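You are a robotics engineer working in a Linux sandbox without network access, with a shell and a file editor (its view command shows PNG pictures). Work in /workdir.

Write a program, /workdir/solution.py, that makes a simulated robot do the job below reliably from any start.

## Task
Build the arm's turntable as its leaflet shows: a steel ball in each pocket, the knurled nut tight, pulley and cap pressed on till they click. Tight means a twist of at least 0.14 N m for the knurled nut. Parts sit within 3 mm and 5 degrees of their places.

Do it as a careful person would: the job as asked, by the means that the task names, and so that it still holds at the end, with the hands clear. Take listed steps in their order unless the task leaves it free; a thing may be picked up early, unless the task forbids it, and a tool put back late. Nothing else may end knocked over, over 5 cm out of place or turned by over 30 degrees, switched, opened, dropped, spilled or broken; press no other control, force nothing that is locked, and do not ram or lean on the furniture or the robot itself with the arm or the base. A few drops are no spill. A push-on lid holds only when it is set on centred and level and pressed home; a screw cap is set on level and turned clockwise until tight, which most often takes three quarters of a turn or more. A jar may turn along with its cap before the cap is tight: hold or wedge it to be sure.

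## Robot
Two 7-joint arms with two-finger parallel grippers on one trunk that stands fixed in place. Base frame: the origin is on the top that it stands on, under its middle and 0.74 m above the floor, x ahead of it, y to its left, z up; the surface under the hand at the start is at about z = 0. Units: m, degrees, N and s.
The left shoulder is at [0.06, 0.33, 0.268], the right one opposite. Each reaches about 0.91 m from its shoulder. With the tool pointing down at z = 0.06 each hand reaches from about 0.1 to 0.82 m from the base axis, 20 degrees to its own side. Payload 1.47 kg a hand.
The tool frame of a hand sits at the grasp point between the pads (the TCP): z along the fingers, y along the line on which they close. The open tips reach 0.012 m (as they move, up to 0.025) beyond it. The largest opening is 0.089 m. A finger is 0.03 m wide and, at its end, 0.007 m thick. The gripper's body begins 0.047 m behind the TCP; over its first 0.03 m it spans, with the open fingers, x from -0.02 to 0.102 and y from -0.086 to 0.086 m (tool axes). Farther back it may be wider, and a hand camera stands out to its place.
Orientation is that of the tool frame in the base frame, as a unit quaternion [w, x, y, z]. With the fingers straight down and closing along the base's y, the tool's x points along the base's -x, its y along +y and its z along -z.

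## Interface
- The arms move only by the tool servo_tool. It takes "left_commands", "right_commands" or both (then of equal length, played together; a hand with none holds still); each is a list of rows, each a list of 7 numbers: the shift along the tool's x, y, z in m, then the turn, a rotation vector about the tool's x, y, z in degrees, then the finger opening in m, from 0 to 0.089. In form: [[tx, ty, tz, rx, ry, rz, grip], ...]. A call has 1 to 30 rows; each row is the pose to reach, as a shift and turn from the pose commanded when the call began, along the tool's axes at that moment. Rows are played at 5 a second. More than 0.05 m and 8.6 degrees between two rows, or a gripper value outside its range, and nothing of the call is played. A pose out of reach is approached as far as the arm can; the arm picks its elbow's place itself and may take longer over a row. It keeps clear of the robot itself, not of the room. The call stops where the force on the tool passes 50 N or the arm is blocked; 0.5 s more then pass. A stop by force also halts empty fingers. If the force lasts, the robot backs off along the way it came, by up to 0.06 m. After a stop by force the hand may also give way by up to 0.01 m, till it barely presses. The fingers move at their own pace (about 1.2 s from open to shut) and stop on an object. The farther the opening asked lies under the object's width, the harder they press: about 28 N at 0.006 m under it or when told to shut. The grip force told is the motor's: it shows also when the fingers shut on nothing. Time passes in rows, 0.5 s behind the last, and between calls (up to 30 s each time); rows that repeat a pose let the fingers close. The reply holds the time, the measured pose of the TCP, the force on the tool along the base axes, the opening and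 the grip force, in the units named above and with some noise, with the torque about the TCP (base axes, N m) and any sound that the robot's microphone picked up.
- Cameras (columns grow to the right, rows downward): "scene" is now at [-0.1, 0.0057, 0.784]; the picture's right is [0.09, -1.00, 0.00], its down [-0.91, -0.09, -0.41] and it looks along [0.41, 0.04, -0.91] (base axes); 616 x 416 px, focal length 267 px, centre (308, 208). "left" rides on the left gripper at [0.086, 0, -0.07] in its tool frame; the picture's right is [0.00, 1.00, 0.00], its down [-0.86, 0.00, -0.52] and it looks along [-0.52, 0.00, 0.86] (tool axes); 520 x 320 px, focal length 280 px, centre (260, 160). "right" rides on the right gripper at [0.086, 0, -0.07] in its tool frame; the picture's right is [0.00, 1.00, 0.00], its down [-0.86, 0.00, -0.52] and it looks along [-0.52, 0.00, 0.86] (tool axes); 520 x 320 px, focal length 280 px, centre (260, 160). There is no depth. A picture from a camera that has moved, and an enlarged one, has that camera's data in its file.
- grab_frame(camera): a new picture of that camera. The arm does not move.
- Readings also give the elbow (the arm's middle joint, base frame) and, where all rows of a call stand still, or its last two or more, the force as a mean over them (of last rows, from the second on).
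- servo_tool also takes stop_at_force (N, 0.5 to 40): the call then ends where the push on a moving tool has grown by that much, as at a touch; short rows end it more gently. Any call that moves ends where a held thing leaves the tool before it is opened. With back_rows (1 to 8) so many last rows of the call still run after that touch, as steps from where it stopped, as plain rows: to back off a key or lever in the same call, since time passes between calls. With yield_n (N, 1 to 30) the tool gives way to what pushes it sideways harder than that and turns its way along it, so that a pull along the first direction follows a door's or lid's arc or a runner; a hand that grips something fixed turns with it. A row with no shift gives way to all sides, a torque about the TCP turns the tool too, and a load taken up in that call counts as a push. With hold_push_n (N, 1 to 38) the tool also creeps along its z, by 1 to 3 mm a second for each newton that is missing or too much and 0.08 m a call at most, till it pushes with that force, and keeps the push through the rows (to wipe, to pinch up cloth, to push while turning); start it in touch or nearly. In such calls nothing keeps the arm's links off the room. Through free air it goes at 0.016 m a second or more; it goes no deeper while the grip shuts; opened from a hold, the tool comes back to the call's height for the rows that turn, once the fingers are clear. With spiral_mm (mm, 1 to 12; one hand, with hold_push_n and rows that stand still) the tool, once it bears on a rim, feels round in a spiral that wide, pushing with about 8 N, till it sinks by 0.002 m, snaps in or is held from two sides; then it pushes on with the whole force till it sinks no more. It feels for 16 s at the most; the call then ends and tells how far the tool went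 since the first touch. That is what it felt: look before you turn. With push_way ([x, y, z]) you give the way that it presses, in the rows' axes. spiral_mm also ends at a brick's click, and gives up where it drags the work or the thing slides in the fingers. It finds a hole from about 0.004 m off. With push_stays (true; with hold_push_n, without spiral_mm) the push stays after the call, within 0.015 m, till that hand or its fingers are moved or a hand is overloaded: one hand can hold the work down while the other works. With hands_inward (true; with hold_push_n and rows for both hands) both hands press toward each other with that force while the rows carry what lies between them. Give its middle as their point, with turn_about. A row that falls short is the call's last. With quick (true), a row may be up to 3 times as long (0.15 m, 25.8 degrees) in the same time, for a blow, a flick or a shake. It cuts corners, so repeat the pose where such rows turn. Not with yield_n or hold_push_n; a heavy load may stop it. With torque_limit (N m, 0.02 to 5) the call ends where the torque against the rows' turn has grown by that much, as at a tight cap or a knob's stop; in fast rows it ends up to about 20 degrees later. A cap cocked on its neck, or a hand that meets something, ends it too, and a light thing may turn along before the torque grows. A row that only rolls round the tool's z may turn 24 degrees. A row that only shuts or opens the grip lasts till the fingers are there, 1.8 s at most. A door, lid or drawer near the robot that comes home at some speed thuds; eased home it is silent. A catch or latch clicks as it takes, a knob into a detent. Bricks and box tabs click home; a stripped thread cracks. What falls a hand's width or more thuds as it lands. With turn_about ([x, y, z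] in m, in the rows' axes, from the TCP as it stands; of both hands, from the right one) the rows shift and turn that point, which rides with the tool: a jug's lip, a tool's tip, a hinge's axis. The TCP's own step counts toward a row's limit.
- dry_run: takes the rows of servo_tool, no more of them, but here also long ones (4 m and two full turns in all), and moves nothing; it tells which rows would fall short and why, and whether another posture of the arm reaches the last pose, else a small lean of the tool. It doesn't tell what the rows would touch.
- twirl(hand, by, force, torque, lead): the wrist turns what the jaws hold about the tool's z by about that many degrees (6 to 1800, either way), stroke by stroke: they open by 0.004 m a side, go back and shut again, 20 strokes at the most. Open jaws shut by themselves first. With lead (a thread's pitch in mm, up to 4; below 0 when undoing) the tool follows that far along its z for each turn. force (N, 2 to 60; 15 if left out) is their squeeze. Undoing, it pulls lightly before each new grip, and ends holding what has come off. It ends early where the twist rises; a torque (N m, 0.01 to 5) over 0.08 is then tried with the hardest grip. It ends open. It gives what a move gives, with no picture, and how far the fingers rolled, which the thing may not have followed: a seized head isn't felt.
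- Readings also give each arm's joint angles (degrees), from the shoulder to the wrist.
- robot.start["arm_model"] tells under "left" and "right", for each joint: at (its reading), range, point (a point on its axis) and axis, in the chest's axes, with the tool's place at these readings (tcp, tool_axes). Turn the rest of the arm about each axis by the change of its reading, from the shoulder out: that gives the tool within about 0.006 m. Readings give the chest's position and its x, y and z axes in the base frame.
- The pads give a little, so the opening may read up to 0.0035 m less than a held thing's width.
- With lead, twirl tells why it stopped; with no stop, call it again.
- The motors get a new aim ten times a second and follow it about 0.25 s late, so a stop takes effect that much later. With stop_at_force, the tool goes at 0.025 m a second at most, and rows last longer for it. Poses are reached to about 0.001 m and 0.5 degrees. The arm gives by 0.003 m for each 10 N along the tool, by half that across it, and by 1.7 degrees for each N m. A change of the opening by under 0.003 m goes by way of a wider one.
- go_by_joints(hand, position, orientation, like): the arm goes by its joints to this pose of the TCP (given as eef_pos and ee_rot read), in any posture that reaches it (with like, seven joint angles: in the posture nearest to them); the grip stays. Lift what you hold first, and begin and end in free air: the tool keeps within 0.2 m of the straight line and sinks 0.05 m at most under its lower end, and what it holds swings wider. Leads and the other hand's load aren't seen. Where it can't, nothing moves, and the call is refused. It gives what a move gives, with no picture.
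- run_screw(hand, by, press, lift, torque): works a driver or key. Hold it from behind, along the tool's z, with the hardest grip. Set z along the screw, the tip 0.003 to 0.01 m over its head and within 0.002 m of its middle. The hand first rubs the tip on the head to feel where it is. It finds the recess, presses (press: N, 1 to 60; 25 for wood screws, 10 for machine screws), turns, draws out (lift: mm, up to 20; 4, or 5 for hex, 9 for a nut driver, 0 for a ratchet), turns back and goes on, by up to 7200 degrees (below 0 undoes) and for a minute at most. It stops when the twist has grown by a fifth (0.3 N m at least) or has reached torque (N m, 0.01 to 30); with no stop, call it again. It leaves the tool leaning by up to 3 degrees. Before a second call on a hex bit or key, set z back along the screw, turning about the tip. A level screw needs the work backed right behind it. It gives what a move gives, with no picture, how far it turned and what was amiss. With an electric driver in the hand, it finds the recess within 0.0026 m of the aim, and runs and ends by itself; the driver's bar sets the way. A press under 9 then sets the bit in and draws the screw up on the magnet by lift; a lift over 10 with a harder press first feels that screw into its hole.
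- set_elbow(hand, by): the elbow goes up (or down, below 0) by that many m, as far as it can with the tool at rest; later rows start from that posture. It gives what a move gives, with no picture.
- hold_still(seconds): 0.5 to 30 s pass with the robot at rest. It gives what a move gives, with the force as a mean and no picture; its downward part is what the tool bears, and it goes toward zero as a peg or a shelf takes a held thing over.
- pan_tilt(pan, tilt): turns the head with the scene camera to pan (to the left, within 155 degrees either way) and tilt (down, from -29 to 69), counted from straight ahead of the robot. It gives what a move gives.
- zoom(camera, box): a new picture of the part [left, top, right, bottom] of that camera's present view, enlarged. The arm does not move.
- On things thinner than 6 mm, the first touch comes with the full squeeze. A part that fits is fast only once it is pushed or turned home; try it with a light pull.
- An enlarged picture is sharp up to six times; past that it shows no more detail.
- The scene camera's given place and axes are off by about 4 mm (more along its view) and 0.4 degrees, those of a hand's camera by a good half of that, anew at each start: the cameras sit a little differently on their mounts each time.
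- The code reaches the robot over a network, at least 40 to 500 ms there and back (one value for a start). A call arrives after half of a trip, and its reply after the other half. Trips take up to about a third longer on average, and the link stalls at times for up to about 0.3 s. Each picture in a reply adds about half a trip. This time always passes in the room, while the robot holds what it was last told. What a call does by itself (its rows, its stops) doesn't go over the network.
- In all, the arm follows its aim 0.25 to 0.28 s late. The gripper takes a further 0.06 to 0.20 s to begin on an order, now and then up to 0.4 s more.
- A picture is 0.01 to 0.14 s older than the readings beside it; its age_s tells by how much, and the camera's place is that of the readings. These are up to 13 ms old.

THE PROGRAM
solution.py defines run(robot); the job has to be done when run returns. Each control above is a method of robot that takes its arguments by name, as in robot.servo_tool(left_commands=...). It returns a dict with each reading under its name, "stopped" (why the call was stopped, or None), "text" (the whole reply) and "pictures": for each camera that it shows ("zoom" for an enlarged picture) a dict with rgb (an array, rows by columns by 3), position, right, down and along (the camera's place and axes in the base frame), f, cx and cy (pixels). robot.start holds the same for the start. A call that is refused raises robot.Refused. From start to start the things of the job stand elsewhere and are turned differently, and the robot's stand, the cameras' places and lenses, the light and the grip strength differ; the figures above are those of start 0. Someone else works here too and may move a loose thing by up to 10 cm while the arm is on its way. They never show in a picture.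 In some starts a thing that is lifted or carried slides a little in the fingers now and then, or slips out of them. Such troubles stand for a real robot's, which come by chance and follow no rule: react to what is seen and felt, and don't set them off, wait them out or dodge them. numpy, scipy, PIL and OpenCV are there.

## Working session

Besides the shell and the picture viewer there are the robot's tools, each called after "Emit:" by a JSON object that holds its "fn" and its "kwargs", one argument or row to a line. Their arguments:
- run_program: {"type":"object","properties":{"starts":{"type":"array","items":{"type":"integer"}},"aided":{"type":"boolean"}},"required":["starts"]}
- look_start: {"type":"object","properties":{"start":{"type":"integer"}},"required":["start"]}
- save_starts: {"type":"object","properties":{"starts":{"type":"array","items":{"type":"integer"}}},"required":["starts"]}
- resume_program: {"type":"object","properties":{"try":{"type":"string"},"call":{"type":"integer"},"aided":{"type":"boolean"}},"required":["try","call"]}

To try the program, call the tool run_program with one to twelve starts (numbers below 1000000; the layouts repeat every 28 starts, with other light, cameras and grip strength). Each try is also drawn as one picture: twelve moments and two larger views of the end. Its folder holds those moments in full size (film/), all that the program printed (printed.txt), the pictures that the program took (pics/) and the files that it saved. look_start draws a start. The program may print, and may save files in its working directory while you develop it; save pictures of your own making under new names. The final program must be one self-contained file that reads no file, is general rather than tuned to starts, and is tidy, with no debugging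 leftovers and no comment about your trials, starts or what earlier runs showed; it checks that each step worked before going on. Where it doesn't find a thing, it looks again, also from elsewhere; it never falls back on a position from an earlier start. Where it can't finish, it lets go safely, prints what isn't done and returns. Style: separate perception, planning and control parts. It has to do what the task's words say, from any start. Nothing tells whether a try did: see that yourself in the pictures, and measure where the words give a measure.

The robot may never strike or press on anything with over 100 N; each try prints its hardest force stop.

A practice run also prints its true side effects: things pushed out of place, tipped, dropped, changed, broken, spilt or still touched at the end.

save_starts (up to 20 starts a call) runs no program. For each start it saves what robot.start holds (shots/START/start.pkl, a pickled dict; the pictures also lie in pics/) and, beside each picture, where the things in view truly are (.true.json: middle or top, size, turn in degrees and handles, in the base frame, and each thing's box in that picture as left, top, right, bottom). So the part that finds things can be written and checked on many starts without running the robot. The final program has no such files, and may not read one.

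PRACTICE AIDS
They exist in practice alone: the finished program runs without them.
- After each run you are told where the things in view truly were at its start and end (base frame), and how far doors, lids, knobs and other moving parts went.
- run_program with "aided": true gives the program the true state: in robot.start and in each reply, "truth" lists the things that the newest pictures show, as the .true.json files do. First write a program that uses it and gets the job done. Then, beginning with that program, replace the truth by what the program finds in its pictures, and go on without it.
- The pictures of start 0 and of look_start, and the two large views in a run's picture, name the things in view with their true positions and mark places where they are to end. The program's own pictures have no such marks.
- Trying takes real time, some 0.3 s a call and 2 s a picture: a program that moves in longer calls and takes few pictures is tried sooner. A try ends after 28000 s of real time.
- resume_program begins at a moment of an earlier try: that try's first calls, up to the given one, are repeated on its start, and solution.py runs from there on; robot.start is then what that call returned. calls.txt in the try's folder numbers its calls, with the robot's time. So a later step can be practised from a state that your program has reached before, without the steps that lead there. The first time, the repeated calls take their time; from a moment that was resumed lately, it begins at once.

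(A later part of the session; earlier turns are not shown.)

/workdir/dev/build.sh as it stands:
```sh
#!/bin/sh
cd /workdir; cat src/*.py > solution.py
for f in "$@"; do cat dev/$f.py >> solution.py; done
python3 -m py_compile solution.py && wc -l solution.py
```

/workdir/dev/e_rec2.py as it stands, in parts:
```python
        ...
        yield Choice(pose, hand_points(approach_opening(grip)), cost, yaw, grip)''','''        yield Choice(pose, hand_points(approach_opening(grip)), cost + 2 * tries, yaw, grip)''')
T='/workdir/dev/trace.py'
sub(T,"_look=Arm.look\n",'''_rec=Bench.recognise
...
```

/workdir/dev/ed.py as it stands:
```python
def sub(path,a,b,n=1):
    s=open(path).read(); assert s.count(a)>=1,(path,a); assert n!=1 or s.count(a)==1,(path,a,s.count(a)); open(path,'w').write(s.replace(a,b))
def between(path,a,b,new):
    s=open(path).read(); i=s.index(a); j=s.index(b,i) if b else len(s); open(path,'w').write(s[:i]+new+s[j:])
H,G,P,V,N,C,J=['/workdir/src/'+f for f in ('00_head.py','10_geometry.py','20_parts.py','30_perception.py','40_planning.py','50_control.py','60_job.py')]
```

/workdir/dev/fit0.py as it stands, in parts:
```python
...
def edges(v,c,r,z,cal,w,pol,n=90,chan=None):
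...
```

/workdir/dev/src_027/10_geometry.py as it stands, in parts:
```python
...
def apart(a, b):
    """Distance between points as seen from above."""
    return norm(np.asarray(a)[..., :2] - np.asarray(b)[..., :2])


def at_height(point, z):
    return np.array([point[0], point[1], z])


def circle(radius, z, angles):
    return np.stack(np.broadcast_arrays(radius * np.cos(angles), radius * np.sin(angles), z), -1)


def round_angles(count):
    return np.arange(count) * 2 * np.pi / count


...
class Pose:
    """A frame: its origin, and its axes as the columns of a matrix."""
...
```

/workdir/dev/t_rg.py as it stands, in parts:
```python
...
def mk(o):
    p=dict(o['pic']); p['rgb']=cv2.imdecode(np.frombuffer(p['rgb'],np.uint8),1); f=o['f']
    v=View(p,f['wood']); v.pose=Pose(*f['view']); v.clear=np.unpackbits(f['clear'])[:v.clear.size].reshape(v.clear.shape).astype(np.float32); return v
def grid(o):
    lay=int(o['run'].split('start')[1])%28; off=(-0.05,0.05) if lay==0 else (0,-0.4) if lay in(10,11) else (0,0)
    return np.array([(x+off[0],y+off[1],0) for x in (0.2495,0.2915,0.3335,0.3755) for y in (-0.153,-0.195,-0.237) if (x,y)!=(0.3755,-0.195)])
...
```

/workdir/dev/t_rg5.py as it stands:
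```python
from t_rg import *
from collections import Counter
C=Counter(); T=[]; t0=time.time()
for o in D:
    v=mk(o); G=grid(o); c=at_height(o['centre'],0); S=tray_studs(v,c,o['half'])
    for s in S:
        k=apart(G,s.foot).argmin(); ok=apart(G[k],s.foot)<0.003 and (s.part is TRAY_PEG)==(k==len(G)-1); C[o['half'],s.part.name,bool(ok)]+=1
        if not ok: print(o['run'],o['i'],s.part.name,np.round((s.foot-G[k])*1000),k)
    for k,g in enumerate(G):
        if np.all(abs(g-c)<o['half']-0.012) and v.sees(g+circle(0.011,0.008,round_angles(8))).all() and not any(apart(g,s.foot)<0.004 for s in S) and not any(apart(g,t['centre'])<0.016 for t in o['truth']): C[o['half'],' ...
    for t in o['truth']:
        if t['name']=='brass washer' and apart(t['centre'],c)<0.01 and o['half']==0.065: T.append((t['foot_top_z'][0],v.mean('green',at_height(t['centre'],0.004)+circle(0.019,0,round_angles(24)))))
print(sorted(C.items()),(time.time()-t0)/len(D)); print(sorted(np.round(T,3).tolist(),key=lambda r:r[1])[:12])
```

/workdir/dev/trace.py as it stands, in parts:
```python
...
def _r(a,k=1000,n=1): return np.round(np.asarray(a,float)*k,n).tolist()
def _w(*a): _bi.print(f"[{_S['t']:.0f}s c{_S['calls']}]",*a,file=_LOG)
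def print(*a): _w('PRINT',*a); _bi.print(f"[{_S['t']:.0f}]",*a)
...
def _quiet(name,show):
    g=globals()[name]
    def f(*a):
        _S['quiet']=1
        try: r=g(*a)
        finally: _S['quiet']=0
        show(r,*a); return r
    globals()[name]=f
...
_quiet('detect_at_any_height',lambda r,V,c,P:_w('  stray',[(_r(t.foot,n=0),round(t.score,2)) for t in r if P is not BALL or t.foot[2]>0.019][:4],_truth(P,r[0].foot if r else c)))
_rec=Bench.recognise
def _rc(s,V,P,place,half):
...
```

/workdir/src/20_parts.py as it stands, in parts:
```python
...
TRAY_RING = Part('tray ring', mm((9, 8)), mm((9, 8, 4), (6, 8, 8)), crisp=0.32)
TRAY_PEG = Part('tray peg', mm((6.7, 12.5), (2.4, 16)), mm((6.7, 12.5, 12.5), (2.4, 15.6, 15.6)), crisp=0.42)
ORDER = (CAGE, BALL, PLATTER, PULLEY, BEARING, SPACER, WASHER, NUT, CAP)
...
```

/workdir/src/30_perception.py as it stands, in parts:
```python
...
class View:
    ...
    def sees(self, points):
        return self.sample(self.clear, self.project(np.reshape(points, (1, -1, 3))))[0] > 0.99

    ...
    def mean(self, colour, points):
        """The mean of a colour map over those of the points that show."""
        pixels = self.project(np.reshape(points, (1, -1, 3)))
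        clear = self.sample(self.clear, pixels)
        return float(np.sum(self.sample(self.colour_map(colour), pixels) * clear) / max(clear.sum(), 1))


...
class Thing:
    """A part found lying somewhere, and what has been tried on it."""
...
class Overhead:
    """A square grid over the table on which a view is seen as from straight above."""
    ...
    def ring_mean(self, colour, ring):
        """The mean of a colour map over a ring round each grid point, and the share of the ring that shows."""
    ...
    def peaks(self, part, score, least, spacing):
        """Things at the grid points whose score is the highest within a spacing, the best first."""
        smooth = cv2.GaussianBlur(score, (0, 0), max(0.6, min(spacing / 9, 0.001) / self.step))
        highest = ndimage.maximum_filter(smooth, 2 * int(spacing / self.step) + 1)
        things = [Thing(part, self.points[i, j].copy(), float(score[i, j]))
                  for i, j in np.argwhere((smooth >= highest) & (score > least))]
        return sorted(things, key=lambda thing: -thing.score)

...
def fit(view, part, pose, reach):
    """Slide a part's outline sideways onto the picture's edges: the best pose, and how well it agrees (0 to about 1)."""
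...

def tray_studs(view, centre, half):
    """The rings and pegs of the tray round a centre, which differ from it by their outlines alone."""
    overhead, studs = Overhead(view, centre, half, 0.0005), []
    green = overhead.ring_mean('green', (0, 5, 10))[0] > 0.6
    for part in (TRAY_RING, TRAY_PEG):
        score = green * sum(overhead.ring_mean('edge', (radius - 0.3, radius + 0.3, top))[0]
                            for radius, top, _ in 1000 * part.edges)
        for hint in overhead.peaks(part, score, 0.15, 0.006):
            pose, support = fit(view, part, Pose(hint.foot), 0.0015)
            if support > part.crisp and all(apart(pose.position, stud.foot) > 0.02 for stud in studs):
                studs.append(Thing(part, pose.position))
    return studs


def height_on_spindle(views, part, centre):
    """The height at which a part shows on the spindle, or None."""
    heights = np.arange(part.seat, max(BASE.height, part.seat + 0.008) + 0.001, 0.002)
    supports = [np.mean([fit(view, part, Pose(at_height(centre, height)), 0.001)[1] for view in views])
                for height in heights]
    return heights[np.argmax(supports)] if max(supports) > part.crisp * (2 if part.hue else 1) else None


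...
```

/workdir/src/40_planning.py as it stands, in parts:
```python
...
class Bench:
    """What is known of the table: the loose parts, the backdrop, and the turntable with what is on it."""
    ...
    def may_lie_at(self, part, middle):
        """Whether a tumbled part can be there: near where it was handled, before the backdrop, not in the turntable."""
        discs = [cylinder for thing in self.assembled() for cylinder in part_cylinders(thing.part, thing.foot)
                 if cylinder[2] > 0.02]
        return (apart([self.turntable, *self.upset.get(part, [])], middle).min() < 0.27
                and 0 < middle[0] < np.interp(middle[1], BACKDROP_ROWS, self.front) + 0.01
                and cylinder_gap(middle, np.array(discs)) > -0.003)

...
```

```bash
cd /workdir/dev; cat > t_rg6.py <<'E'
from t_rg import *
R=[]
for o in D:
    if o['half']!=0.065: continue
    v=mk(o); G=grid(o); c=at_height(o['centre'],0)
    overhead=Overhead(v,c,o['half'],0.0005); green=overhead.ring_mean('green',(0,5,10))[0]>0.6
    for part in (TRAY_RING,TRAY_PEG):
        score=green*sum(overhead.ring_mean('edge',(r-0.3,r+0.3,t))[0] for r,t,_ in 1000*part.edges)
        for h in overhead.peaks(part,score,0.1,0.006):
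            pose,s=fit(v,part,Pose(h.foot),0.0015)
            if s<0.25: continue
            p=pose.position; k=apart(G,p).argmin(); ok=apart(G[k],p)<0.003 and (part is TRAY_PEG)==(k==len(G)-1)
            g0=v.mean('green',p+circle(np.array([[0.0005],[0.0015],[0.003],[0.005]]),part.edges[0,1],round_angles(12)))
            g1=v.mean('green',p+circle(np.array([[0.011],[0.013]]),0.004,round_angles(24)))
            ss=[fit(v,replace(part,edges=part.edges[j:j+1]),pose,0.0003)[1] for j in (0,1)]
            R.append((part is TRAY_PEG,ok,apart(G[k],p)*1000,h.score,s,g0,g1,*ss))
R=np.array(R); pickle.dump(R,open('/tmp/rg6.pkl','wb'))
for peg in (0,1):
    for ok in (1,0):
        k=(R[:,0]==peg)&(R[:,1]==ok); print(peg,ok,k.sum()); print(np.percentile(R[k,3:],[0,2,10,50,90,98,100],axis=0).T)
k=(R[:,0]==1)&(R[:,1]==0)&(R[:,4]>0.4); print(R[k,2:])
k=(R[:,0]==0)&(R[:,1]==0)&(R[:,4]>0.3); print(R[k,2:])
E
time python3 t_rg6.py
```

```text
0 1 376
[[ 0.14  0.22  0.27  0.37  0.42  0.45  0.46]
 [ 0.29  0.37  0.48  0.67  0.8   0.9   0.99]
 [ 0.53  0.62  0.87  1.    1.    1.    1.  ]
 [ 0.63  0.8   0.96  1.    1.    1.    1.  ]
 [-0.    0.11  0.25  0.48  0.66  0.88  1.02]
 [ 0.49  0.61  0.71  0.9   1.04  1.1   1.14]]
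0 0 26
[[0.1  0.1  0.1  0.14 0.19 0.21 0.22]
 [0.25 0.25 0.26 0.26 0.41 0.45 0.48]
 [0.72 0.74 0.94 1.   1.   1.   1.  ]
 [0.56 0.66 0.79 0.99 1.   1.   1.  ]
 [0.09 0.09 0.12 0.33 0.5  0.52 0.53]
 [0.11 0.13 0.17 0.32 0.46 0.47 0.48]]
1 1 37
[[0.14 0.14 0.19 0.25 0.31 0.33 0.35]
 [0.48 0.49 0.52 0.68 0.84 0.9  0.92]
 [0.98 0.98 1.   1.   1.   1.   1.  ]
 [0.82 0.82 0.99 1.   1.   1.   1.  ]
 [0.43 0.53 0.59 0.75 0.86 0.93 0.98]
 [0.3  0.42 0.52 0.7  0.95 0.99 1.02]]
1 0 521
[[ 0.1   0.1   0.11  0.13  0.18  0.23  0.44]
 [ 0.25  0.25  0.26  0.31  0.41  0.5   0.64]
 [ 0.2   0.38  0.66  0.99  1.    1.    1.  ]
 [ 0.39  0.57  0.7   1.    1.    1.    1.  ]
 [-0.2   0.08  0.14  0.3   0.43  0.58  0.79]
 [ 0.    0.18  0.27  0.41  0.56  1.05  1.21]]
[[21.54  0.17  0.43  0.42  0.92  0.16  0.84]
 [ 4.36  0.17  0.4   1.    0.96  0.39  0.46]
 [ 4.48  0.16  0.41  1.    0.96  0.39  0.52]
 [22.6   0.12  0.43  0.42  0.92  0.11  0.88]
 [ 0.93  0.17  0.4   0.96  0.87  0.26  0.56]
 [22.09  0.12  0.42  0.39  0.98  0.12  1.04]
 [ 8.    0.2   0.41  0.46  0.52  0.42  0.45]
 [ 6.66  0.18  0.43  0.54  0.96  0.44  0.48]
 [ 7.8   0.15  0.41  0.81  0.84  0.39  0.44]
 [30.46  0.23  0.55  0.45  0.62  0.2   0.99]
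 [ 8.21  0.2   0.47  0.99  1.    0.46  0.52]
 [ 7.15  0.18  0.47  0.98  0.97  0.43  0.58]
 [15.82  0.17  0.41  1.    0.71  0.59  0.35]
 [22.93  0.22  0.64  0.4   0.91  0.15  1.18]
 [ 9.66  0.21  0.41  0.97  0.6   0.66  0.46]
 [ 7.06  0.2   0.44  0.25  0.58  0.44  0.49]
 [ 7.63  0.18  0.42  0.2   0.6   0.45  0.41]
 [21.62  0.15  0.47  0.4   0.92  0.15  0.99]
 [ 4.96  0.14  0.42  0.99  1.    0.43  0.44]
 [ 2.3   0.12  0.4   1.    1.    0.16  0.59]
 [ 3.6   0.15  0.43  1.    1.    0.37  0.59]
 [22.47  0.12  0.48  0.41  0.96  0.11  1.11]
 [23.82  0.12  0.48  0.33  1.   -0.07  1.06]
 [ 8.24  0.18  0.45  0.96  1.    0.4   0.5 ]
 [ 6.32  0.16  0.44  0.97  0.98  0.45  0.48]
 [26.32  0.11  0.44  0.42  0.91  0.2   0.82]
 [ 9.14  0.17  0.43  0.99  0.91  0.41  0.48]
 [ 6.51  0.16  0.42  0.96  0.98  0.38  0.47]
 [20.1   0.15  0.55  0.43  0.91  0.13  1.11]
 [ 9.45  0.17  0.45  1.    0.94  0.6   0.34]
 [24.34  0.11  0.43  0.36  0.96  0.08  1.02]
 [14.93  0.25  0.53  0.6   0.92  0.07  0.99]
 [ 7.58  0.17  0.43  0.98  1.    0.41  0.46]
 [18.86  0.16  0.5   0.44  0.9   0.18  0.91]
 [21.29  0.24  0.51  0.57  0.81  0.09  0.94]
 [10.85  0.22  0.55  0.99  0.75  0.65  0.48]
 [23.77  0.22  0.54  0.39  0.91  0.1   1.17]
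 [12.75  0.21  0.44  0.76  0.93  0.45  0.42]
 [10.63  0.2   0.43  0.98  0.99  0.41  0.46]
 [ 9.07  0.2   0.41  0.87  0.96  0.45  0.39]
 [10.98  0.2   0.47  0.99  1.    0.49  0.48]
 [ 8.65  0.18  0.41  0.92  0.7   0.36  0.47]
 [20.15  0.18  0.42  0.89  0.86  0.36  0.48]
 [19.05  0.16  0.4   0.99  0.99  0.36  0.48]
 [ 1.08  0.22  0.43  1.    0.99  0.48  0.4 ]
 [24.71  0.11  0.5   0.37  1.   -0.2   1.21]
 [31.33  0.24  0.49  0.61  0.81  0.13  0.88]
 [ 6.38  0.18  0.41  1.    1.    0.43  0.52]
 [23.43  0.16  0.49  0.38  0.92  0.12  1.07]
 [23.27  0.16  0.51  0.39  0.92  0.1   1.12]
 [23.67  0.15  0.48  0.4   0.92  0.13  1.06]
 [22.92  0.15  0.5   0.38  0.92  0.11  1.12]
 [ 6.6   0.16  0.41  0.99  0.94  0.39  0.46]
 [ 1.25  0.19  0.49  0.95  1.    0.79  0.58]
 [22.09  0.15  0.5   0.38  0.92  0.11  1.06]
 [ 9.81  0.22  0.43  0.89  0.99  0.47  0.41]
 [ 8.55  0.18  0.46  0.97  0.76  0.45  0.47]
 [ 6.25  0.17  0.44  0.94  0.98  0.41  0.52]
 [14.6   0.17  0.41  0.98  0.65  0.5   0.34]
 [ 7.81  0.15  0.42  0.68  0.96  0.44  0.47]]
[[11.62  0.11  0.3   0.98  0.75  0.25  0.36]
 [ 3.46  0.14  0.31  0.98  1.    0.42  0.22]
 [ 3.9   0.15  0.41  0.94  1.    0.51  0.31]
 [ 3.57  0.18  0.32  1.    1.    0.46  0.32]
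 [ 3.69  0.18  0.41  1.    0.98  0.53  0.33]
 [ 4.3   0.22  0.48  1.    1.    0.48  0.46]
 [ 4.2   0.21  0.42  1.    0.99  0.51  0.39]]
real	1m23.797s
user	1m26.847s
sys	0m2.999s
```

```bash
cd /workdir/dev; cat > e.py <<'E'
from ed import *
between(V,"def tray_studs(","def height_on_spindle",'''def tray_studs(view, centre, half):
    """The rings and pegs of the tray round a centre, which differ from it by their outlines alone."""
    overhead, studs = Overhead(view, centre, half, 0.0005), []
    for part, least_green in ((TRAY_RING, 0.55), (TRAY_PEG, 0.9)):
        green = overhead.ring_mean('green', (0, 5, 1000 * part.body[0, 1]))[0] > least_green
        score = green * sum(overhead.ring_mean('edge', (radius - 0.3, radius + 0.3, top))[0]
                            for radius, top, _ in 1000 * part.edges)
        for hint in overhead.peaks(part, score, 0.13, 0.006):
            pose, support = fit(view, part, Pose(hint.foot), 0.002)
            if support > part.crisp and all(apart(pose.position, stud.foot) > 0.02 for stud in studs):
                studs.append(Thing(part, pose.position))
    return studs


''')
sub(P,"crisp=0.42)","crisp=0.47)")
E
python3 e.py; time python3 t_rg5.py | tail -40
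```

```text
025_start12 71 tray ring [ 13. -15.   0.] 10
/025_start3 137 tray ring [ 3. -2.  0.] 3
/025_start3 137 tray ring [ 4. -2.  0.] 1
/025_start3 137 tray ring [ 3. -2.  0.] 4
/025_start3 137 tray ring [ 5. -0.  0.] 2
/025_start3 137 tray ring [ 4. -0.  0.] 5
/025_start3 137 tray ring [ 14. -15.   0.] 10
/025_start3 168 tray ring [ 4. -1.  0.] 1
/025_start3 168 tray ring [ 14. -14.   0.] 10
/025_start3 198 tray ring [ 14. -15.   0.] 10
/025_start3 219 tray ring [ 3. -2.  0.] 0
/025_start3 219 tray ring [ 4. -2.  0.] 1
/025_start3 219 tray ring [ 4. -2.  0.] 2
/025_start3 219 tray ring [ 3. -2.  0.] 4
/025_start3 219 tray ring [ 14. -16.   0.] 10
/025_start3 282 tray ring [ 15. -14.   0.] 10
/025_start3 282 tray ring [ 4. -2.  0.] 4
/025_start3 317 tray ring [ 4. -2.  0.] 0
025_start39 154 tray ring [ 4. -1.  0.] 5
025_start39 193 tray ring [ 4. -1.  0.] 0
025_start39 193 tray ring [ 4. -1.  0.] 1
025_start39 193 tray ring [ 14. -12.   0.] 10
025_start39 196 tray ring [ 14. -12.   0.] 10
/025_start6 175 tray ring [ 18. -12.   0.] 10
027_start57 83 tray ring [ 4. -0.  0.] 2
027_start63 105 tray ring [ 17. -13.   0.] 10
027_start66 82 tray ring [ 15. -11.   0.] 10
027_start67 35 tray ring [ 12. -14.   0.] 10
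028_start84 171 tray ring [ 4. -2.  0.] 5
028_start84 171 tray ring [ 14. -12.   0.] 10
028_start84 178 tray ring [ 15. -14.   0.] 10
028_start84 182 tray ring [ 13. -13.   0.] 10
028_start84 182 tray ring [ 4. -1.  0.] 2
028_start84 189 tray ring [ 4. -1.  0.] 2
028_start85 106 tray ring [ 3. -1.  0.] 8
028_start85 112 tray peg [  2. -11.   0.] 2
028_start92 93 tray ring [1. 2. 0.] 10
028_start97 92 tray ring [ 4. -2.  0.] 4
[((0.065, 'missed', False), 16), ((0.065, 'tray peg', False), 1), ((0.065, 'tray peg', True), 37), ((0.065, 'tray ring', False), 3), ((0.065, 'tray ring', True), 371), ((0.15, 'missed', False), 60), ((0.15, 'missed', True), 12), ((0.15, 'tray peg', True), 15), ((0.15, 'tray ring', False), 40), ((0.15, 'tray ring', True), 205)] 0.7441922116279602
[[0.004, 0.551], [0.004, 0.717], [0.004, 0.811], [0.004, 0.826], [0.004, 0.854], [0.004, 0.86], [0.004, 0.872], [0.004, 0.875], [0.004, 0.899], [0.004, 0.906], [0.004, 0.927], [0.004, 0.934]]
real	1m15.549s
user	1m14.597s
sys	0m5.674s
```

```bash
cd /workdir/dev; cat > t_rg7.py <<'E'
from t_rg import *
for o in D:
    if o['half']!=0.065: continue
    v=mk(o); G=grid(o); c=at_height(o['centre'],0); S=tray_studs(v,c,o['half'])
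    for k,g in enumerate(G):
        if np.all(abs(g-c)<o['half']-0.012) and v.sees(g+circle(0.011,0.008,round_angles(8))).all() and not any(apart(g,s.foot)<0.004 for s in S) and not any(apart(g,t['centre'])<0.016 for t in o['truth']):
            p,s=fit(v,TRAY_RING,Pose(g),0.003)
            print(o['run'],o['i'],k,'dist',round(apart(g,c)*1000),'supp',round(s,2),np.round((p.position-g)*1000,1),'green',round(v.mean('green',g+circle(np.array([[0.001],[0.003],[0.005]]),0.008,round_angles(12))),2),[(t['name'],round(apart(g,t['centre'])*1000)) for t in o['truth'] if apart(g,t['centre'])<0.035],[np.round((s.foot-g)*1000) for s in S if apart(g,s.foot)<0.02])
E
time python3 t_rg7.py
```

```text
024_start10 116 7 dist 22 supp 0.34 [0.4 0.8 0. ] green 0.45 [('brass washer', 23)] []
/024_start5 84 0 dist 31 supp 0.38 [-0.6  0.6  0. ] green 0.14 [('brass washer', 33)] []
/024_start5 84 1 dist 25 supp 0.41 [-0.5  0.9  0. ] green 0.2 [('brass washer', 25)] []
/024_start5 84 4 dist 29 supp 0.6 [-0.4  0.6  0. ] green 0.16 [('brass washer', 28)] []
025_start39 194 4 dist 29 supp 0.26 [3.  0.5 0. ] green 0.01 [('knurled nut', 20)] []
027_start58 38 1 dist 18 supp 0.3 [ 1.7 -0.6  0. ] green 0.57 [('steel ball', 17)] []
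028_start89 109 0 dist 31 supp 0.42 [ 1.4 -0.6  0. ] green 0.68 [('brass washer', 33)] []
028_start89 109 1 dist 26 supp 0.39 [ 1.2 -1.   0. ] green 0.47 [('brass washer', 25)] []
028_start89 117 0 dist 32 supp 0.42 [ 1.4 -0.6  0. ] green 0.35 [('brass washer', 33)] []
028_start89 117 1 dist 26 supp 0.4 [ 1.4 -0.4  0. ] green 0.37 [('brass washer', 25)] []
028_start89 117 4 dist 28 supp 0.59 [ 1.2 -0.6  0. ] green 0.32 [('brass washer', 28)] []
028_start89 125 0 dist 32 supp 0.4 [ 1.2 -0.4  0. ] green 0.66 [('brass washer', 33)] []
028_start89 125 1 dist 26 supp 0.44 [ 1.  -0.6  0. ] green 0.54 [('brass washer', 25)] []
028_start89 133 0 dist 32 supp 0.41 [ 1.2 -0.8  0. ] green 0.33 [('brass washer', 33)] []
028_start89 133 1 dist 26 supp 0.38 [ 1.2 -1.2  0. ] green 0.3 [('brass washer', 25)] []
028_start89 133 4 dist 28 supp 0.61 [ 1.2 -1.   0. ] green 0.33 [('brass washer', 28)] []
real	0m36.697s
user	0m38.694s
sys	0m1.659s
```

```bash
cd /workdir/dev; sed -i 's/(TRAY_RING, 0.55)/(TRAY_RING, 0.12)/' ../src/30_perception.py; time python3 t_rg5.py | grep -v '\[ [345]\. -[012]\.' | tail -40
```

```text
024_start10 117 tray ring [ 15. -13.   0.] 10
024_start11 150 tray ring [ 13. -16.   0.] 10
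025_start12 71 tray ring [ 13. -15.   0.] 10
/025_start3 137 tray ring [ 14. -15.   0.] 10
/025_start3 168 tray ring [ 14. -14.   0.] 10
/025_start3 198 tray ring [ 14. -15.   0.] 10
/025_start3 219 tray ring [ 14. -16.   0.] 10
/025_start3 282 tray ring [ 15. -14.   0.] 10
025_start39 193 tray ring [ 14. -12.   0.] 10
025_start39 196 tray ring [ 14. -12.   0.] 10
/025_start6 175 tray ring [ 18. -12.   0.] 10
027_start63 105 tray ring [ 17. -13.   0.] 10
027_start66 82 tray ring [ 15. -11.   0.] 10
027_start67 35 tray ring [ 12. -14.   0.] 10
028_start84 171 tray ring [ 14. -12.   0.] 10
028_start84 178 tray ring [ 15. -14.   0.] 10
028_start84 182 tray ring [ 13. -13.   0.] 10
028_start85 112 tray peg [  2. -11.   0.] 2
028_start92 93 tray ring [1. 2. 0.] 10
[((0.065, 'missed', False), 4), ((0.065, 'tray peg', False), 1), ((0.065, 'tray peg', True), 37), ((0.065, 'tray ring', False), 3), ((0.065, 'tray ring', True), 385), ((0.15, 'missed', False), 60), ((0.15, 'missed', True), 12), ((0.15, 'tray peg', True), 15), ((0.15, 'tray ring', False), 40), ((0.15, 'tray ring', True), 205)] 0.7278956604003907
[[0.004, 0.551], [0.004, 0.717], [0.004, 0.811], [0.004, 0.826], [0.004, 0.854], [0.004, 0.86], [0.004, 0.872], [0.004, 0.875], [0.004, 0.899], [0.004, 0.906], [0.004, 0.927], [0.004, 0.934]]
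real	1m14.176s
user	1m16.689s
sys	0m4.548s
```

```bash
cd /workdir/dev; cat > e.py <<'E'
from ed import *
sub(N,"""                 if cylinder[2] > 0.02]
        return (apart([self.turntable""","""                 if cylinder[2] > max(0.02, part.radius)]
        return (apart([self.turntable""")
sub('/workdir/dev/trace.py',"_rec=Bench.recognise","_quiet('tray_studs',lambda r,v,c,h:r and _w('  studs',[(t.part.name[5],*_r(t.foot[:2],n=0)) for t in r]))\n_rec=Bench.recognise")
E
python3 e.py; ./build.sh trace; cat drop.py | head -60
```

```text
2170 solution.py


# ======== dev: inject drops on the way to the turntable to practise recovery
_D=dict(todo={},rng=None,bench=None)
_binit=Bench.__init__
SEED=0
CHANCE={'ball cage':0.15,'steel ball':0.4,'platter':0.15,'pulley':0.3,'bearing':0.3,'spacer':0.4,'washer':0.3,'knurled nut':0.5,'encoder cap':0.7}
def _bi2(s,m):
    _binit(s,m); _D['bench']=s; r=_D['rng']=np.random.default_rng(int(abs(m[0]*1e6+m[1]*1e7))+SEED)
    _D['todo']={k:r.random()<p for k,p in CHANCE.items()}; _w('PLAN',[k for k in CHANCE if _D['todo'][k]])
Bench.__init__=_bi2
_move=Arm.move
def _mv(s,*poses,step=0.035):
    b,rng=_D['bench'],_D['rng']
    if s.holding and _D['todo'].get(s.holding.part.name):
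        P=s.holding.part; aims=s.rows(poses,step); d=np.array([apart(s.holding.held(a).position,b.turntable) for a in aims])
        if d[-1]<(0.07 if P is BALL else 0.01) and len(aims)>4 and d[0]>0.08 and (P is not BALL or rng.random()<0.3):
            want=rng.uniform(0,0.13); k=int(np.argmax(d<=max(want,d[-1]+1e-6)))
            _D['todo'][P.name]=False
            s.play(aims[:max(k-2,1)]); rest=(aims+aims[-1:]*6)[max(k-2,1):][:6]
            s.grip_order=min(P.width+0.012,WIDEST); s.play(rest); s.look(b.turntable+0.04*UP,0.3)
            T=[t for t in _S['truth'] if t['name']==_NAMES.get(P.name,P.name)]
            _w('DROP',P.name,round(want*1000),[(_r(np.array(t['centre'])-b.turntable,n=0),t['tilt']) for t in T if P is not BALL or abs(apart(t['centre'],b.turntable)-0.052)>0.003 and apart(t['centre'],b.turntable)<0.2])
            raise Mishap('DROP')
    _move(s,*poses,step=step)
Arm.move=_mv
```

Emit:
{"fn": "run_program", "kwargs": {
  "starts": [113,117,118,120,124,125,122,112],
  "aided": true
}}

```text
start 113: the program ran to its end; ended at 1242 s after 677 calls; force stops 0; side effects: none; picture: runs/029_start113/film.png
truly, at the start (base frame, m): turntable base middle [0.336, 0.039, 0.046], turned 167.0 degrees; ball cage middle [0.266, 0.234, 0.009], turned 164.0 degrees; steel ball middle [0.448, -0.222, 0.01], turned -39.0 degrees; steel ball middle [0.51, -0.154, 0.01], turned -83.0 degrees; steel ball middle [0.432, -0.128, 0.01], turned 25.0 degrees; platter middle [0.554, 0.224, 0.014], turned 157.0 degrees; sealed bearing middle [0.417, -0.303, 0.005], turned 49.0 degrees; brass washer middle [0.317, -0.219, 0.006], turned -85.0 degrees; toothed pulley middle [0.483, 0.013, 0.007], turned -174.0 degrees; knurled nut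 middle [0.394, -0.383, 0.011], turned -33.0 degrees; encoder cap middle [0.437, -0.173, 0.007], turned 100.0 degrees; turntable leaflet middle [0.635, -0.12, 0.133], turned -90.0 degrees; blue fuse middle [0.366, 0.355, 0.019], turned -90.0 degrees; thumb nut middle [0.448, 0.355, 0.007], turned -90.0 degrees; red fuse middle [0.308, 0.355, 0.019], turned -90.0 degrees; yellow fuse middle [0.25, 0.355, 0.019], turned -90.0 degrees
truly, at the end (base frame, m): turntable base middle [0.336, 0.039, 0.046], turned 167.0 degrees; ball cage middle [0.336, 0.039, 0.025], turned 165.0 degrees; steel ball middle [0.368, -0.003, 0.025], turned -43.0 degrees; steel ball middle [0.286, 0.052, 0.025], turned -51.0 degrees; steel ball middle [0.338, -0.012, 0.025], turned 92.0 degrees; steel ball middle [0.385, 0.057, 0.025], turned 86.0 degrees; platter middle [0.335, 0.039, 0.049], turned 98.0 degrees; sealed bearing middle [0.336, 0.039, 0.062], turned 63.0 degrees; nylon spacer middle [0.336, 0.039, 0.074], turned -3.0 degrees; brass washer middle [0.335, 0.039, 0.082], turned -104.0 degrees; toothed pulley middle [0.335, 0.039, 0.05], turned 156.0 degrees; knurled nut middle [0.313, -0.194, 0.021], turned -148.0 degrees; encoder cap middle [0.437, -0.173, 0.007], turned 100.0 degrees; terminal block middle [0.32, 0.42, 0.011], turned -90.0 degrees; terminal block middle [0.392, 0.42, 0.011], turned -90.0 degrees; red fuse middle [0.308, 0.355, 0.019], turned -90.0 degrees
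[639] washer: the right arm was stopped in row 1 (right hand): the held thing left the tool; the commanded pose is now the measured one
[692] washer: it did not come up with the hand
[811] knurled nut: the right arm was stopped in row 19 (right hand): the held thing left the tool; the commanded pose is now the measured one
[833] knurled nut: it lies out of reach
[882] knurled nut: it lies out of reach
[908] knurled nut: it lies out of reach
[933] knurled nut: it lies out of reach
[981] knurled nut: it lies out of reach
[1028] knurled nut: it lies out of reach
[1050] knurled nut: it lies out of reach
[1130] knurled nut: it lies out of reach
[1190] knurled nut: the fingers have no room round it
[1200] knurled nut: the fingers have no room round it
[1206] knurled nut: the fingers have no room round it
[1216] knurled nut: the fingers have no room round it
[1221] knurled nut: the fingers have no room round it
[1231] knurled nut: the fingers have no room round it
[1237] knurled nut: the fingers have no room round it
[1237] Not done: knurled nut, encoder cap (the knurled nut could not be fitted).

start 117: the program ran to its end; ended at 944 s after 419 calls; force stops 0; side effects: none; picture: runs/029_start117/film.png
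truly, at the start (base frame, m): turntable base middle [0.224, -0.016, 0.046], turned 61.0 degrees; ball cage middle [0.222, 0.17, 0.009], turned 84.0 degrees; steel ball middle [0.145, -0.166, 0.01], turned 113.0 degrees; steel ball middle [0.282, -0.295, 0.01], turned -134.0 degrees; steel ball middle [0.355, -0.168, 0.014], turned -81.0 degrees; steel ball middle [0.478, -0.146, 0.01], turned -32.0 degrees; steel ball middle [0.407, -0.282, 0.01], turned -117.0 degrees; steel ball middle [0.084, -0.13, 0.01], turned -38.0 degrees; steel ball middle [0.451, -0.092, 0.01], turned 141.0 degrees; steel ball middle [0.411, 0.135, 0.01], turned -81.0 degrees; steel ball middle [0.395, -0.385, 0.01], turned -76.0 degrees; steel ball middle [0.495, -0.022, 0.01], turned 65.0 degrees; platter middle [0.567, 0.23, 0.014], turned -77.0 degrees; sealed bearing middle [0.318, -0.352, 0.005], turned -67.0 degrees; nylon spacer middle [0.48, 0.116, 0.007], turned -106.0 degrees; brass washer middle [0.269, -0.179, 0.006], turned -126.0 degrees
truly, at the end (base frame, m): turntable base middle [0.224, -0.016, 0.046], turned 61.0 degrees; ball cage middle [0.223, -0.016, 0.025], turned 98.0 degrees; steel ball middle [0.26, -0.053, 0.025], turned -114.0 degrees; steel ball middle [0.23, -0.067, 0.025], turned -18.0 degrees; steel ball middle [0.275, -0.025, 0.025], turned -29.0 degrees; steel ball middle [0.198, -0.063, 0.025], turned 141.0 degrees; steel ball middle [0.249, 0.031, 0.025], turned -27.0 degrees; platter middle [0.224, -0.016, 0.049], turned -62.0 degrees; sealed bearing middle [0.224, -0.016, 0.062], turned 26.0 degrees; nylon spacer middle [0.223, -0.016, 0.074], turned -151.0 degrees; brass washer middle [0.223, -0.016, 0.082], turned 150.0 degrees; toothed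 pulley middle [0.224, -0.016, 0.05], turned -17.0 degrees; knurled nut middle [0.224, -0.016, 0.096], turned -5.0 degrees; encoder cap middle [0.224, -0.016, 0.107], turned -124.0 degrees; terminal block middle [0.32, 0.42, 0.011], turned -90.0 degrees; terminal block middle [0.392, 0.42, 0.011], turned -90.0 degrees
[667] washer: the right arm was stopped in row 17 (right hand): the held thing left the tool; the commanded pose is now the measured one
[938] The turntable is built.

start 118: the program ran to its end; ended at 1011 s after 460 calls; force stops 0; side effects: none; picture: runs/029_start118/film.png
truly, at the start (base frame, m): turntable base middle [0.261, -0.035, 0.046], turned -83.0 degrees; ball cage middle [0.294, 0.225, 0.009], turned 179.0 degrees; steel ball middle [0.462, -0.019, 0.01], turned -153.0 degrees; steel ball middle [0.139, -0.168, 0.01], turned -140.0 degrees; steel ball middle [0.14, -0.085, 0.01], turned -58.0 degrees; steel ball middle [0.415, 0.013, 0.01], turned 105.0 degrees; steel ball middle [0.403, -0.3, 0.01], turned -14.0 degrees; steel ball middle [0.418, -0.037, 0.01], turned -83.0 degrees; steel ball middle [0.124, 0.002, 0.01], turned -18.0 degrees; steel ball middle [0.497, -0.284, 0.01], turned 30.0 degrees; steel ball middle [0.375, -0.08, 0.01], turned 18.0 degrees; steel ball middle [0.309, 0.1, 0.01], turned 87.0 degrees; platter middle [0.472, 0.219, 0.014], turned -73.0 degrees; sealed bearing middle [0.32, -0.318, 0.005], turned 127.0 degrees; nylon spacer middle [0.066, -0.174, 0.007], turned -17.0 degrees; brass washer middle [0.377, -0.188, 0.006], turned -85.0 degrees
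truly, at the end (base frame, m): turntable base middle [0.261, -0.034, 0.046], turned -83.0 degrees; ball cage middle [0.261, -0.035, 0.025], turned 100.0 degrees; steel ball middle [0.214, -0.06, 0.025], turned 72.0 degrees; steel ball middle [0.271, -0.087, 0.025], turned -124.0 degrees; steel ball middle [0.21, -0.029, 0.025], turned 151.0 degrees; steel ball middle [0.252, 0.016, 0.025], turned -38.0 degrees; steel ball middle [0.282, 0.011, 0.026], turned 90.0 degrees; steel ball middle [0.298, -0.07, 0.026], turned 36.0 degrees; steel ball middle [0.238, -0.083, 0.025], turned 29.0 degrees; platter middle [0.26, -0.035, 0.049], turned -152.0 degrees; sealed bearing middle [0.261, -0.035, 0.062], turned 127.0 degrees; nylon spacer middle [0.26, -0.034, 0.074], turned -89.0 degrees; brass washer middle [0.261, -0.034, 0.082], turned -10.0 degrees; toothed pulley middle [0.26, -0.035, 0.05], turned -65.0 degrees; knurled nut middle [0.261, -0.034, 0.096], turned 29.0 degrees; encoder cap middle [0.261, -0.034, 0.106], turned -179.0 degrees
[191] steel ball: the fingers met something on the way down
[646] spacer: its outline does not show where it should
[1005] The turntable is built.

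start 120: the program ran to its end; ended at 905 s after 408 calls; force stops 0; side effects: none; picture: runs/029_start120/film.png
truly, at the start (base frame, m): turntable base middle [0.235, -0.037, 0.046], turned -179.0 degrees; ball cage middle [0.232, 0.149, 0.009], turned -174.0 degrees; steel ball middle [0.357, 0.017, 0.01], turned 78.0 degrees; steel ball middle [0.459, -0.029, 0.01], turned -36.0 degrees; steel ball middle [0.376, -0.031, 0.01], turned -86.0 degrees; steel ball middle [0.372, 0.109, 0.01], turned 108.0 degrees; steel ball middle [0.341, -0.174, 0.014], turned -135.0 degrees; steel ball middle [0.383, -0.091, 0.01], turned -178.0 degrees; steel ball middle [0.471, -0.254, 0.01], turned 3.0 degrees; steel ball middle [0.48, -0.107, 0.01], turned 150.0 degrees; steel ball middle [0.425, 0.127, 0.01], turned -4.0 degrees; platter middle [0.54, 0.207, 0.014], turned -109.0 degrees; sealed bearing middle [0.161, -0.17, 0.005], turned -35.0 degrees; brass washer middle [0.272, -0.211, 0.007], turned -87.0 degrees; toothed pulley middle [0.456, 0.054, 0.007], turned 44.0 degrees; knurled nut middle [0.473, -0.17, 0.011], turned -160.0 degrees
truly, at the end (base frame, m): turntable base middle [0.235, -0.037, 0.046], turned -179.0 degrees; ball cage middle [0.235, -0.037, 0.025], turned 140.0 degrees; steel ball middle [0.279, -0.009, 0.025], turned 92.0 degrees; steel ball middle [0.194, -0.002, 0.025], turned -22.0 degrees; steel ball middle [0.275, -0.07, 0.025], turned -132.0 degrees; steel ball middle [0.191, -0.064, 0.025], turned 122.0 degrees; steel ball middle [0.216, -0.084, 0.025], turned -106.0 degrees; steel ball middle [0.223, 0.014, 0.025], turned -134.0 degrees; steel ball middle [0.249, -0.086, 0.025], turned 75.0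 degrees; platter middle [0.235, -0.037, 0.049], turned -95.0 degrees; sealed bearing middle [0.235, -0.037, 0.062], turned -51.0 degrees; nylon spacer middle [0.235, -0.037, 0.074], turned -129.0 degrees; brass washer middle [0.235, -0.037, 0.082], turned -42.0 degrees; toothed pulley middle [0.235, -0.037, 0.05], turned 104.0 degrees; knurled nut middle [0.235, -0.037, 0.096], turned 17.0 degrees; encoder cap middle [0.235, -0.037, 0.107], turned -68.0 degrees
[900] The turntable is built.

start 124: the program ran to its end; ended at 1210 s after 475 calls; force stops 0; side effects: none; picture: runs/029_start124/film.png
truly, at the start (base frame, m): turntable base middle [0.32, -0.029, 0.046], turned -95.0 degrees; ball cage middle [0.203, 0.167, 0.009], turned 31.0 degrees; steel ball middle [0.457, -0.23, 0.01], turned 148.0 degrees; steel ball middle [0.335, -0.351, 0.01], turned -102.0 degrees; steel ball middle [0.437, -0.087, 0.01], turned -150.0 degrees; steel ball middle [0.313, -0.177, 0.014], turned 147.0 degrees; platter middle [0.618, 0.203, 0.014], turned 111.0 degrees; sealed bearing middle [0.489, -0.05, 0.005], turned -136.0 degrees; nylon spacer middle [0.51, -0.335, 0.007], turned -153.0 degrees; brass washer middle [0.359, -0.207, 0.007], turned -113.0 degrees; toothed pulley middle [0.367, 0.13, 0.007], turned 73.0 degrees; knurled nut middle [0.416, -0.328, 0.011], turned -27.0 degrees; encoder cap middle [0.436, 0.026, 0.007], turned 52.0 degrees; turntable leaflet middle [0.642, -0.12, 0.133], turned -90.0 degrees; blue fuse middle [0.366, 0.355, 0.019], turned -90.0 degrees; red fuse middle [0.308, 0.355, 0.019], turned -90.0 degrees
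truly, at the end (base frame, m): turntable base middle [0.32, -0.029, 0.046], turned -95.0 degrees; ball cage middle [0.32, -0.029, 0.025], turned 55.0 degrees; steel ball middle [0.352, -0.072, 0.025], turned 58.0 degrees; steel ball middle [0.369, -0.014, 0.025], turned -178.0 degrees; steel ball middle [0.291, -0.072, 0.025], turned 161.0 degrees; steel ball middle [0.321, -0.082, 0.025], turned 4.0 degrees; platter middle [0.32, -0.03, 0.049], turned 138.0 degrees; sealed bearing middle [0.32, -0.029, 0.062], turned -162.0 degrees; nylon spacer middle [0.32, -0.03, 0.074], turned -153.0 degrees; brass washer middle [0.32, -0.03, 0.082], turned -85.0 degrees; toothed pulley middle [0.32, -0.03, 0.05], turned 42.0 degrees; knurled nut middle [0.32, -0.029, 0.096], turned 134.0 degrees; encoder cap middle [0.32, -0.029, 0.106], turned 36.0 degrees; terminal block middle [0.32, 0.42, 0.011], turned -90.0 degrees; terminal block middle [0.392, 0.42, 0.011], turned -90.0 degrees; red fuse middle [0.308, 0.355, 0.019], turned -90.0 degrees
[110] ball cage: the fingers did not close on it
[672] platter: it slid in the fingers
[1203] The turntable is built.

start 125: the program ran to its end; ended at 855 s after 411 calls; force stops 0; side effects: none; picture: runs/029_start125/film.png
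truly, at the start (base frame, m): turntable base middle [0.313, 0.005, 0.046], turned -91.0 degrees; ball cage middle [0.168, 0.209, 0.009], turned -86.0 degrees; steel ball middle [0.224, 0.109, 0.01], turned 108.0 degrees; steel ball middle [0.169, -0.212, 0.01], turned 180.0 degrees; steel ball middle [0.318, 0.118, 0.01], turned 21.0 degrees; steel ball middle [0.403, -0.285, 0.01], turned -116.0 degrees; steel ball middle [0.223, -0.115, 0.01], turned 174.0 degrees; steel ball middle [0.123, -0.139, 0.01], turned 121.0 degrees; steel ball middle [0.32, -0.098, 0.01], turned 40.0 degrees; steel ball middle [0.456, 0.074, 0.01], turned -9.0 degrees; steel ball middle [0.118, 0.023, 0.01], turned -110.0 degrees; steel ball middle [0.347, -0.301, 0.01], turned -28.0 degrees; platter middle [0.513, 0.226, 0.014], turned -142.0 degrees; sealed bearing middle [0.498, -0.131, 0.005], turned 84.0 degrees; nylon spacer middle [0.437, -0.128, 0.007], turned 31.0 degrees; brass washer middle [0.355, -0.227, 0.007], turned -74.0 degrees
truly, at the end (base frame, m): turntable base middle [0.313, 0.005, 0.046], turned -91.0 degrees; ball cage middle [0.312, 0.005, 0.025], turned -71.0 degrees; steel ball middle [0.295, 0.053, 0.025], turned 138.0 degrees; steel ball middle [0.331, -0.044, 0.025], turned -123.0 degrees; steel ball middle [0.353, 0.037, 0.025], turned 51.0 degrees; steel ball middle [0.299, -0.045, 0.025], turned -155.0 degrees; steel ball middle [0.356, -0.024, 0.025], turned 55.0 degrees; steel ball middle [0.262, 0.002, 0.025], turned -69.0 degrees; platter middle [0.313, 0.005, 0.049], turned -112.0 degrees; sealed bearing middle [0.313, 0.005, 0.062], turned 86.0 degrees; nylon spacer middle [0.313, 0.005, 0.074], turned 46.0 degrees; brass washer middle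 [0.313, 0.005, 0.082], turned -59.0 degrees; toothed pulley middle [0.313, 0.005, 0.05], turned 118.0 degrees; knurled nut middle [0.313, 0.005, 0.096], turned 143.0 degrees; encoder cap middle [0.313, 0.005, 0.106], turned 96.0 degrees; terminal block middle [0.32, 0.42, 0.011], turned -90.0 degrees
[849] The turntable is built.

start 122: the program ran to its end; ended at 1325 s after 588 calls; force stops 0; side effects: none; picture: runs/029_start122/film.png
truly, at the start (base frame, m): turntable base middle [0.314, -0.408, 0.046], turned -90.0 degrees; ball cage middle [0.236, -0.185, 0.009], turned -136.0 degrees; steel ball middle [0.436, -0.641, 0.01], turned -24.0 degrees; steel ball middle [0.097, -0.527, 0.01], turned 137.0 degrees; steel ball middle [0.115, -0.691, 0.01], turned 33.0 degrees; steel ball middle [0.277, -0.742, 0.01], turned -124.0 degrees; steel ball middle [0.501, -0.535, 0.01], turned -171.0 degrees; steel ball middle [0.507, -0.602, 0.01], turned 152.0 degrees; steel ball middle [0.316, -0.563, 0.014], turned -21.0 degrees; steel ball middle [0.337, -0.726, 0.01], turned 167.0 degrees; platter middle [0.449, -0.183, 0.014], turned 133.0 degrees; sealed bearing middle [0.207, -0.363, 0.005], turned -166.0 degrees; brass washer middle [0.349, -0.612, 0.007], turned -89.0 degrees; toothed pulley middle [0.482, -0.365, 0.007], turned -42.0 degrees; knurled nut middle [0.427, -0.572, 0.011], turned 176.0 degrees; encoder cap middle [0.355, -0.716, 0.007], turned -20.0 degrees
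truly, at the end (base frame, m): turntable base middle [0.314, -0.408, 0.046], turned -90.0 degrees; ball cage middle [0.315, -0.408, 0.025], turned 121.0 degrees; steel ball middle [0.342, -0.451, 0.025], turned 13.0 degrees; steel ball middle [0.366, -0.395, 0.025], turned -79.0 degrees; platter middle [0.315, -0.408, 0.049], turned 103.0 degrees; sealed bearing middle [0.315, -0.408, 0.062], turned 153.0 degrees; nylon spacer middle [0.315, -0.408, 0.074], turned -14.0 degrees; toothed pulley middle [0.315, -0.408, 0.05], turned -27.0 degrees; knurled nut middle [0.314, -0.408, 0.096], turned -52.0 degrees; encoder cap middle [0.314, -0.408, 0.106], turned 49.0 degrees
[91] ball cage: its outline does not show where it should
[131] ball cage: it slid in the fingers
[977] washer: it has tipped in the fingers
[1034] washer: it has tipped in the fingers
[1318] The turntable is built.

start 112: the program ran to its end; ended at 933 s after 426 calls; force stops 0; side effects: none; picture: runs/029_start112/film.png
truly, at the start (base frame, m): turntable base middle [0.225, 0.032, 0.046], turned 8.0 degrees; ball cage middle [0.209, 0.224, 0.009], turned 92.0 degrees; steel ball middle [0.283, -0.261, 0.01], turned 166.0 degrees; steel ball middle [0.268, -0.332, 0.01], turned 126.0 degrees; steel ball middle [0.114, -0.077, 0.01], turned 4.0 degrees; steel ball middle [0.425, -0.056, 0.01], turned -133.0 degrees; steel ball middle [0.413, -0.125, 0.01], turned -86.0 degrees; steel ball middle [0.337, -0.299, 0.01], turned 12.0 degrees; steel ball middle [0.334, -0.037, 0.01], turned -146.0 degrees; steel ball middle [0.404, -0.175, 0.01], turned -92.0 degrees; steel ball middle [0.045, -0.152, 0.01], turned -25.0 degrees; platter middle [0.378, 0.309,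 0.014], turned 180.0 degrees; sealed bearing middle [0.439, -0.005, 0.005], turned -61.0 degrees; nylon spacer middle [0.387, -0.289, 0.007], turned 64.0 degrees; brass washer middle [0.289, -0.147, 0.01], turned -109.0 degrees; toothed pulley middle [0.344, 0.167, 0.007], turned -101.0 degrees
truly, at the end (base frame, m): turntable base middle [0.225, 0.032, 0.046], turned 8.0 degrees; ball cage middle [0.224, 0.032, 0.025], turned 60.0 degrees; steel ball middle [0.228, -0.019, 0.025], turned -131.0 degrees; steel ball middle [0.189, 0.071, 0.025], turned 108.0 degrees; steel ball middle [0.198, -0.013, 0.025], turned 173.0 degrees; steel ball middle [0.257, -0.007, 0.025], turned -159.0 degrees; steel ball middle [0.275, 0.021, 0.025], turned -31.0 degrees; platter middle [0.225, 0.031, 0.049], turned -150.0 degrees; sealed bearing middle [0.225, 0.031, 0.062], turned -3.0 degrees; nylon spacer middle [0.225, 0.032, 0.074], turned 155.0 degrees; brass washer middle [0.224, 0.031, 0.082], turned -62.0 degrees; toothed pulley middle [0.225, 0.031, 0.05], turned -79.0 degrees; knurled nut middle [0.225, 0.032, 0.096], turned 160.0 degrees; encoder cap middle [0.224, 0.032, 0.107], turned -133.0 degrees; terminal block middle [0.27, 0.47, 0.011], turned -90.0 degrees; terminal block middle [0.342, 0.47, 0.011], turned -90.0 degrees
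[540] pulley: its outline does not show where it should
[928] The turntable is built.
```

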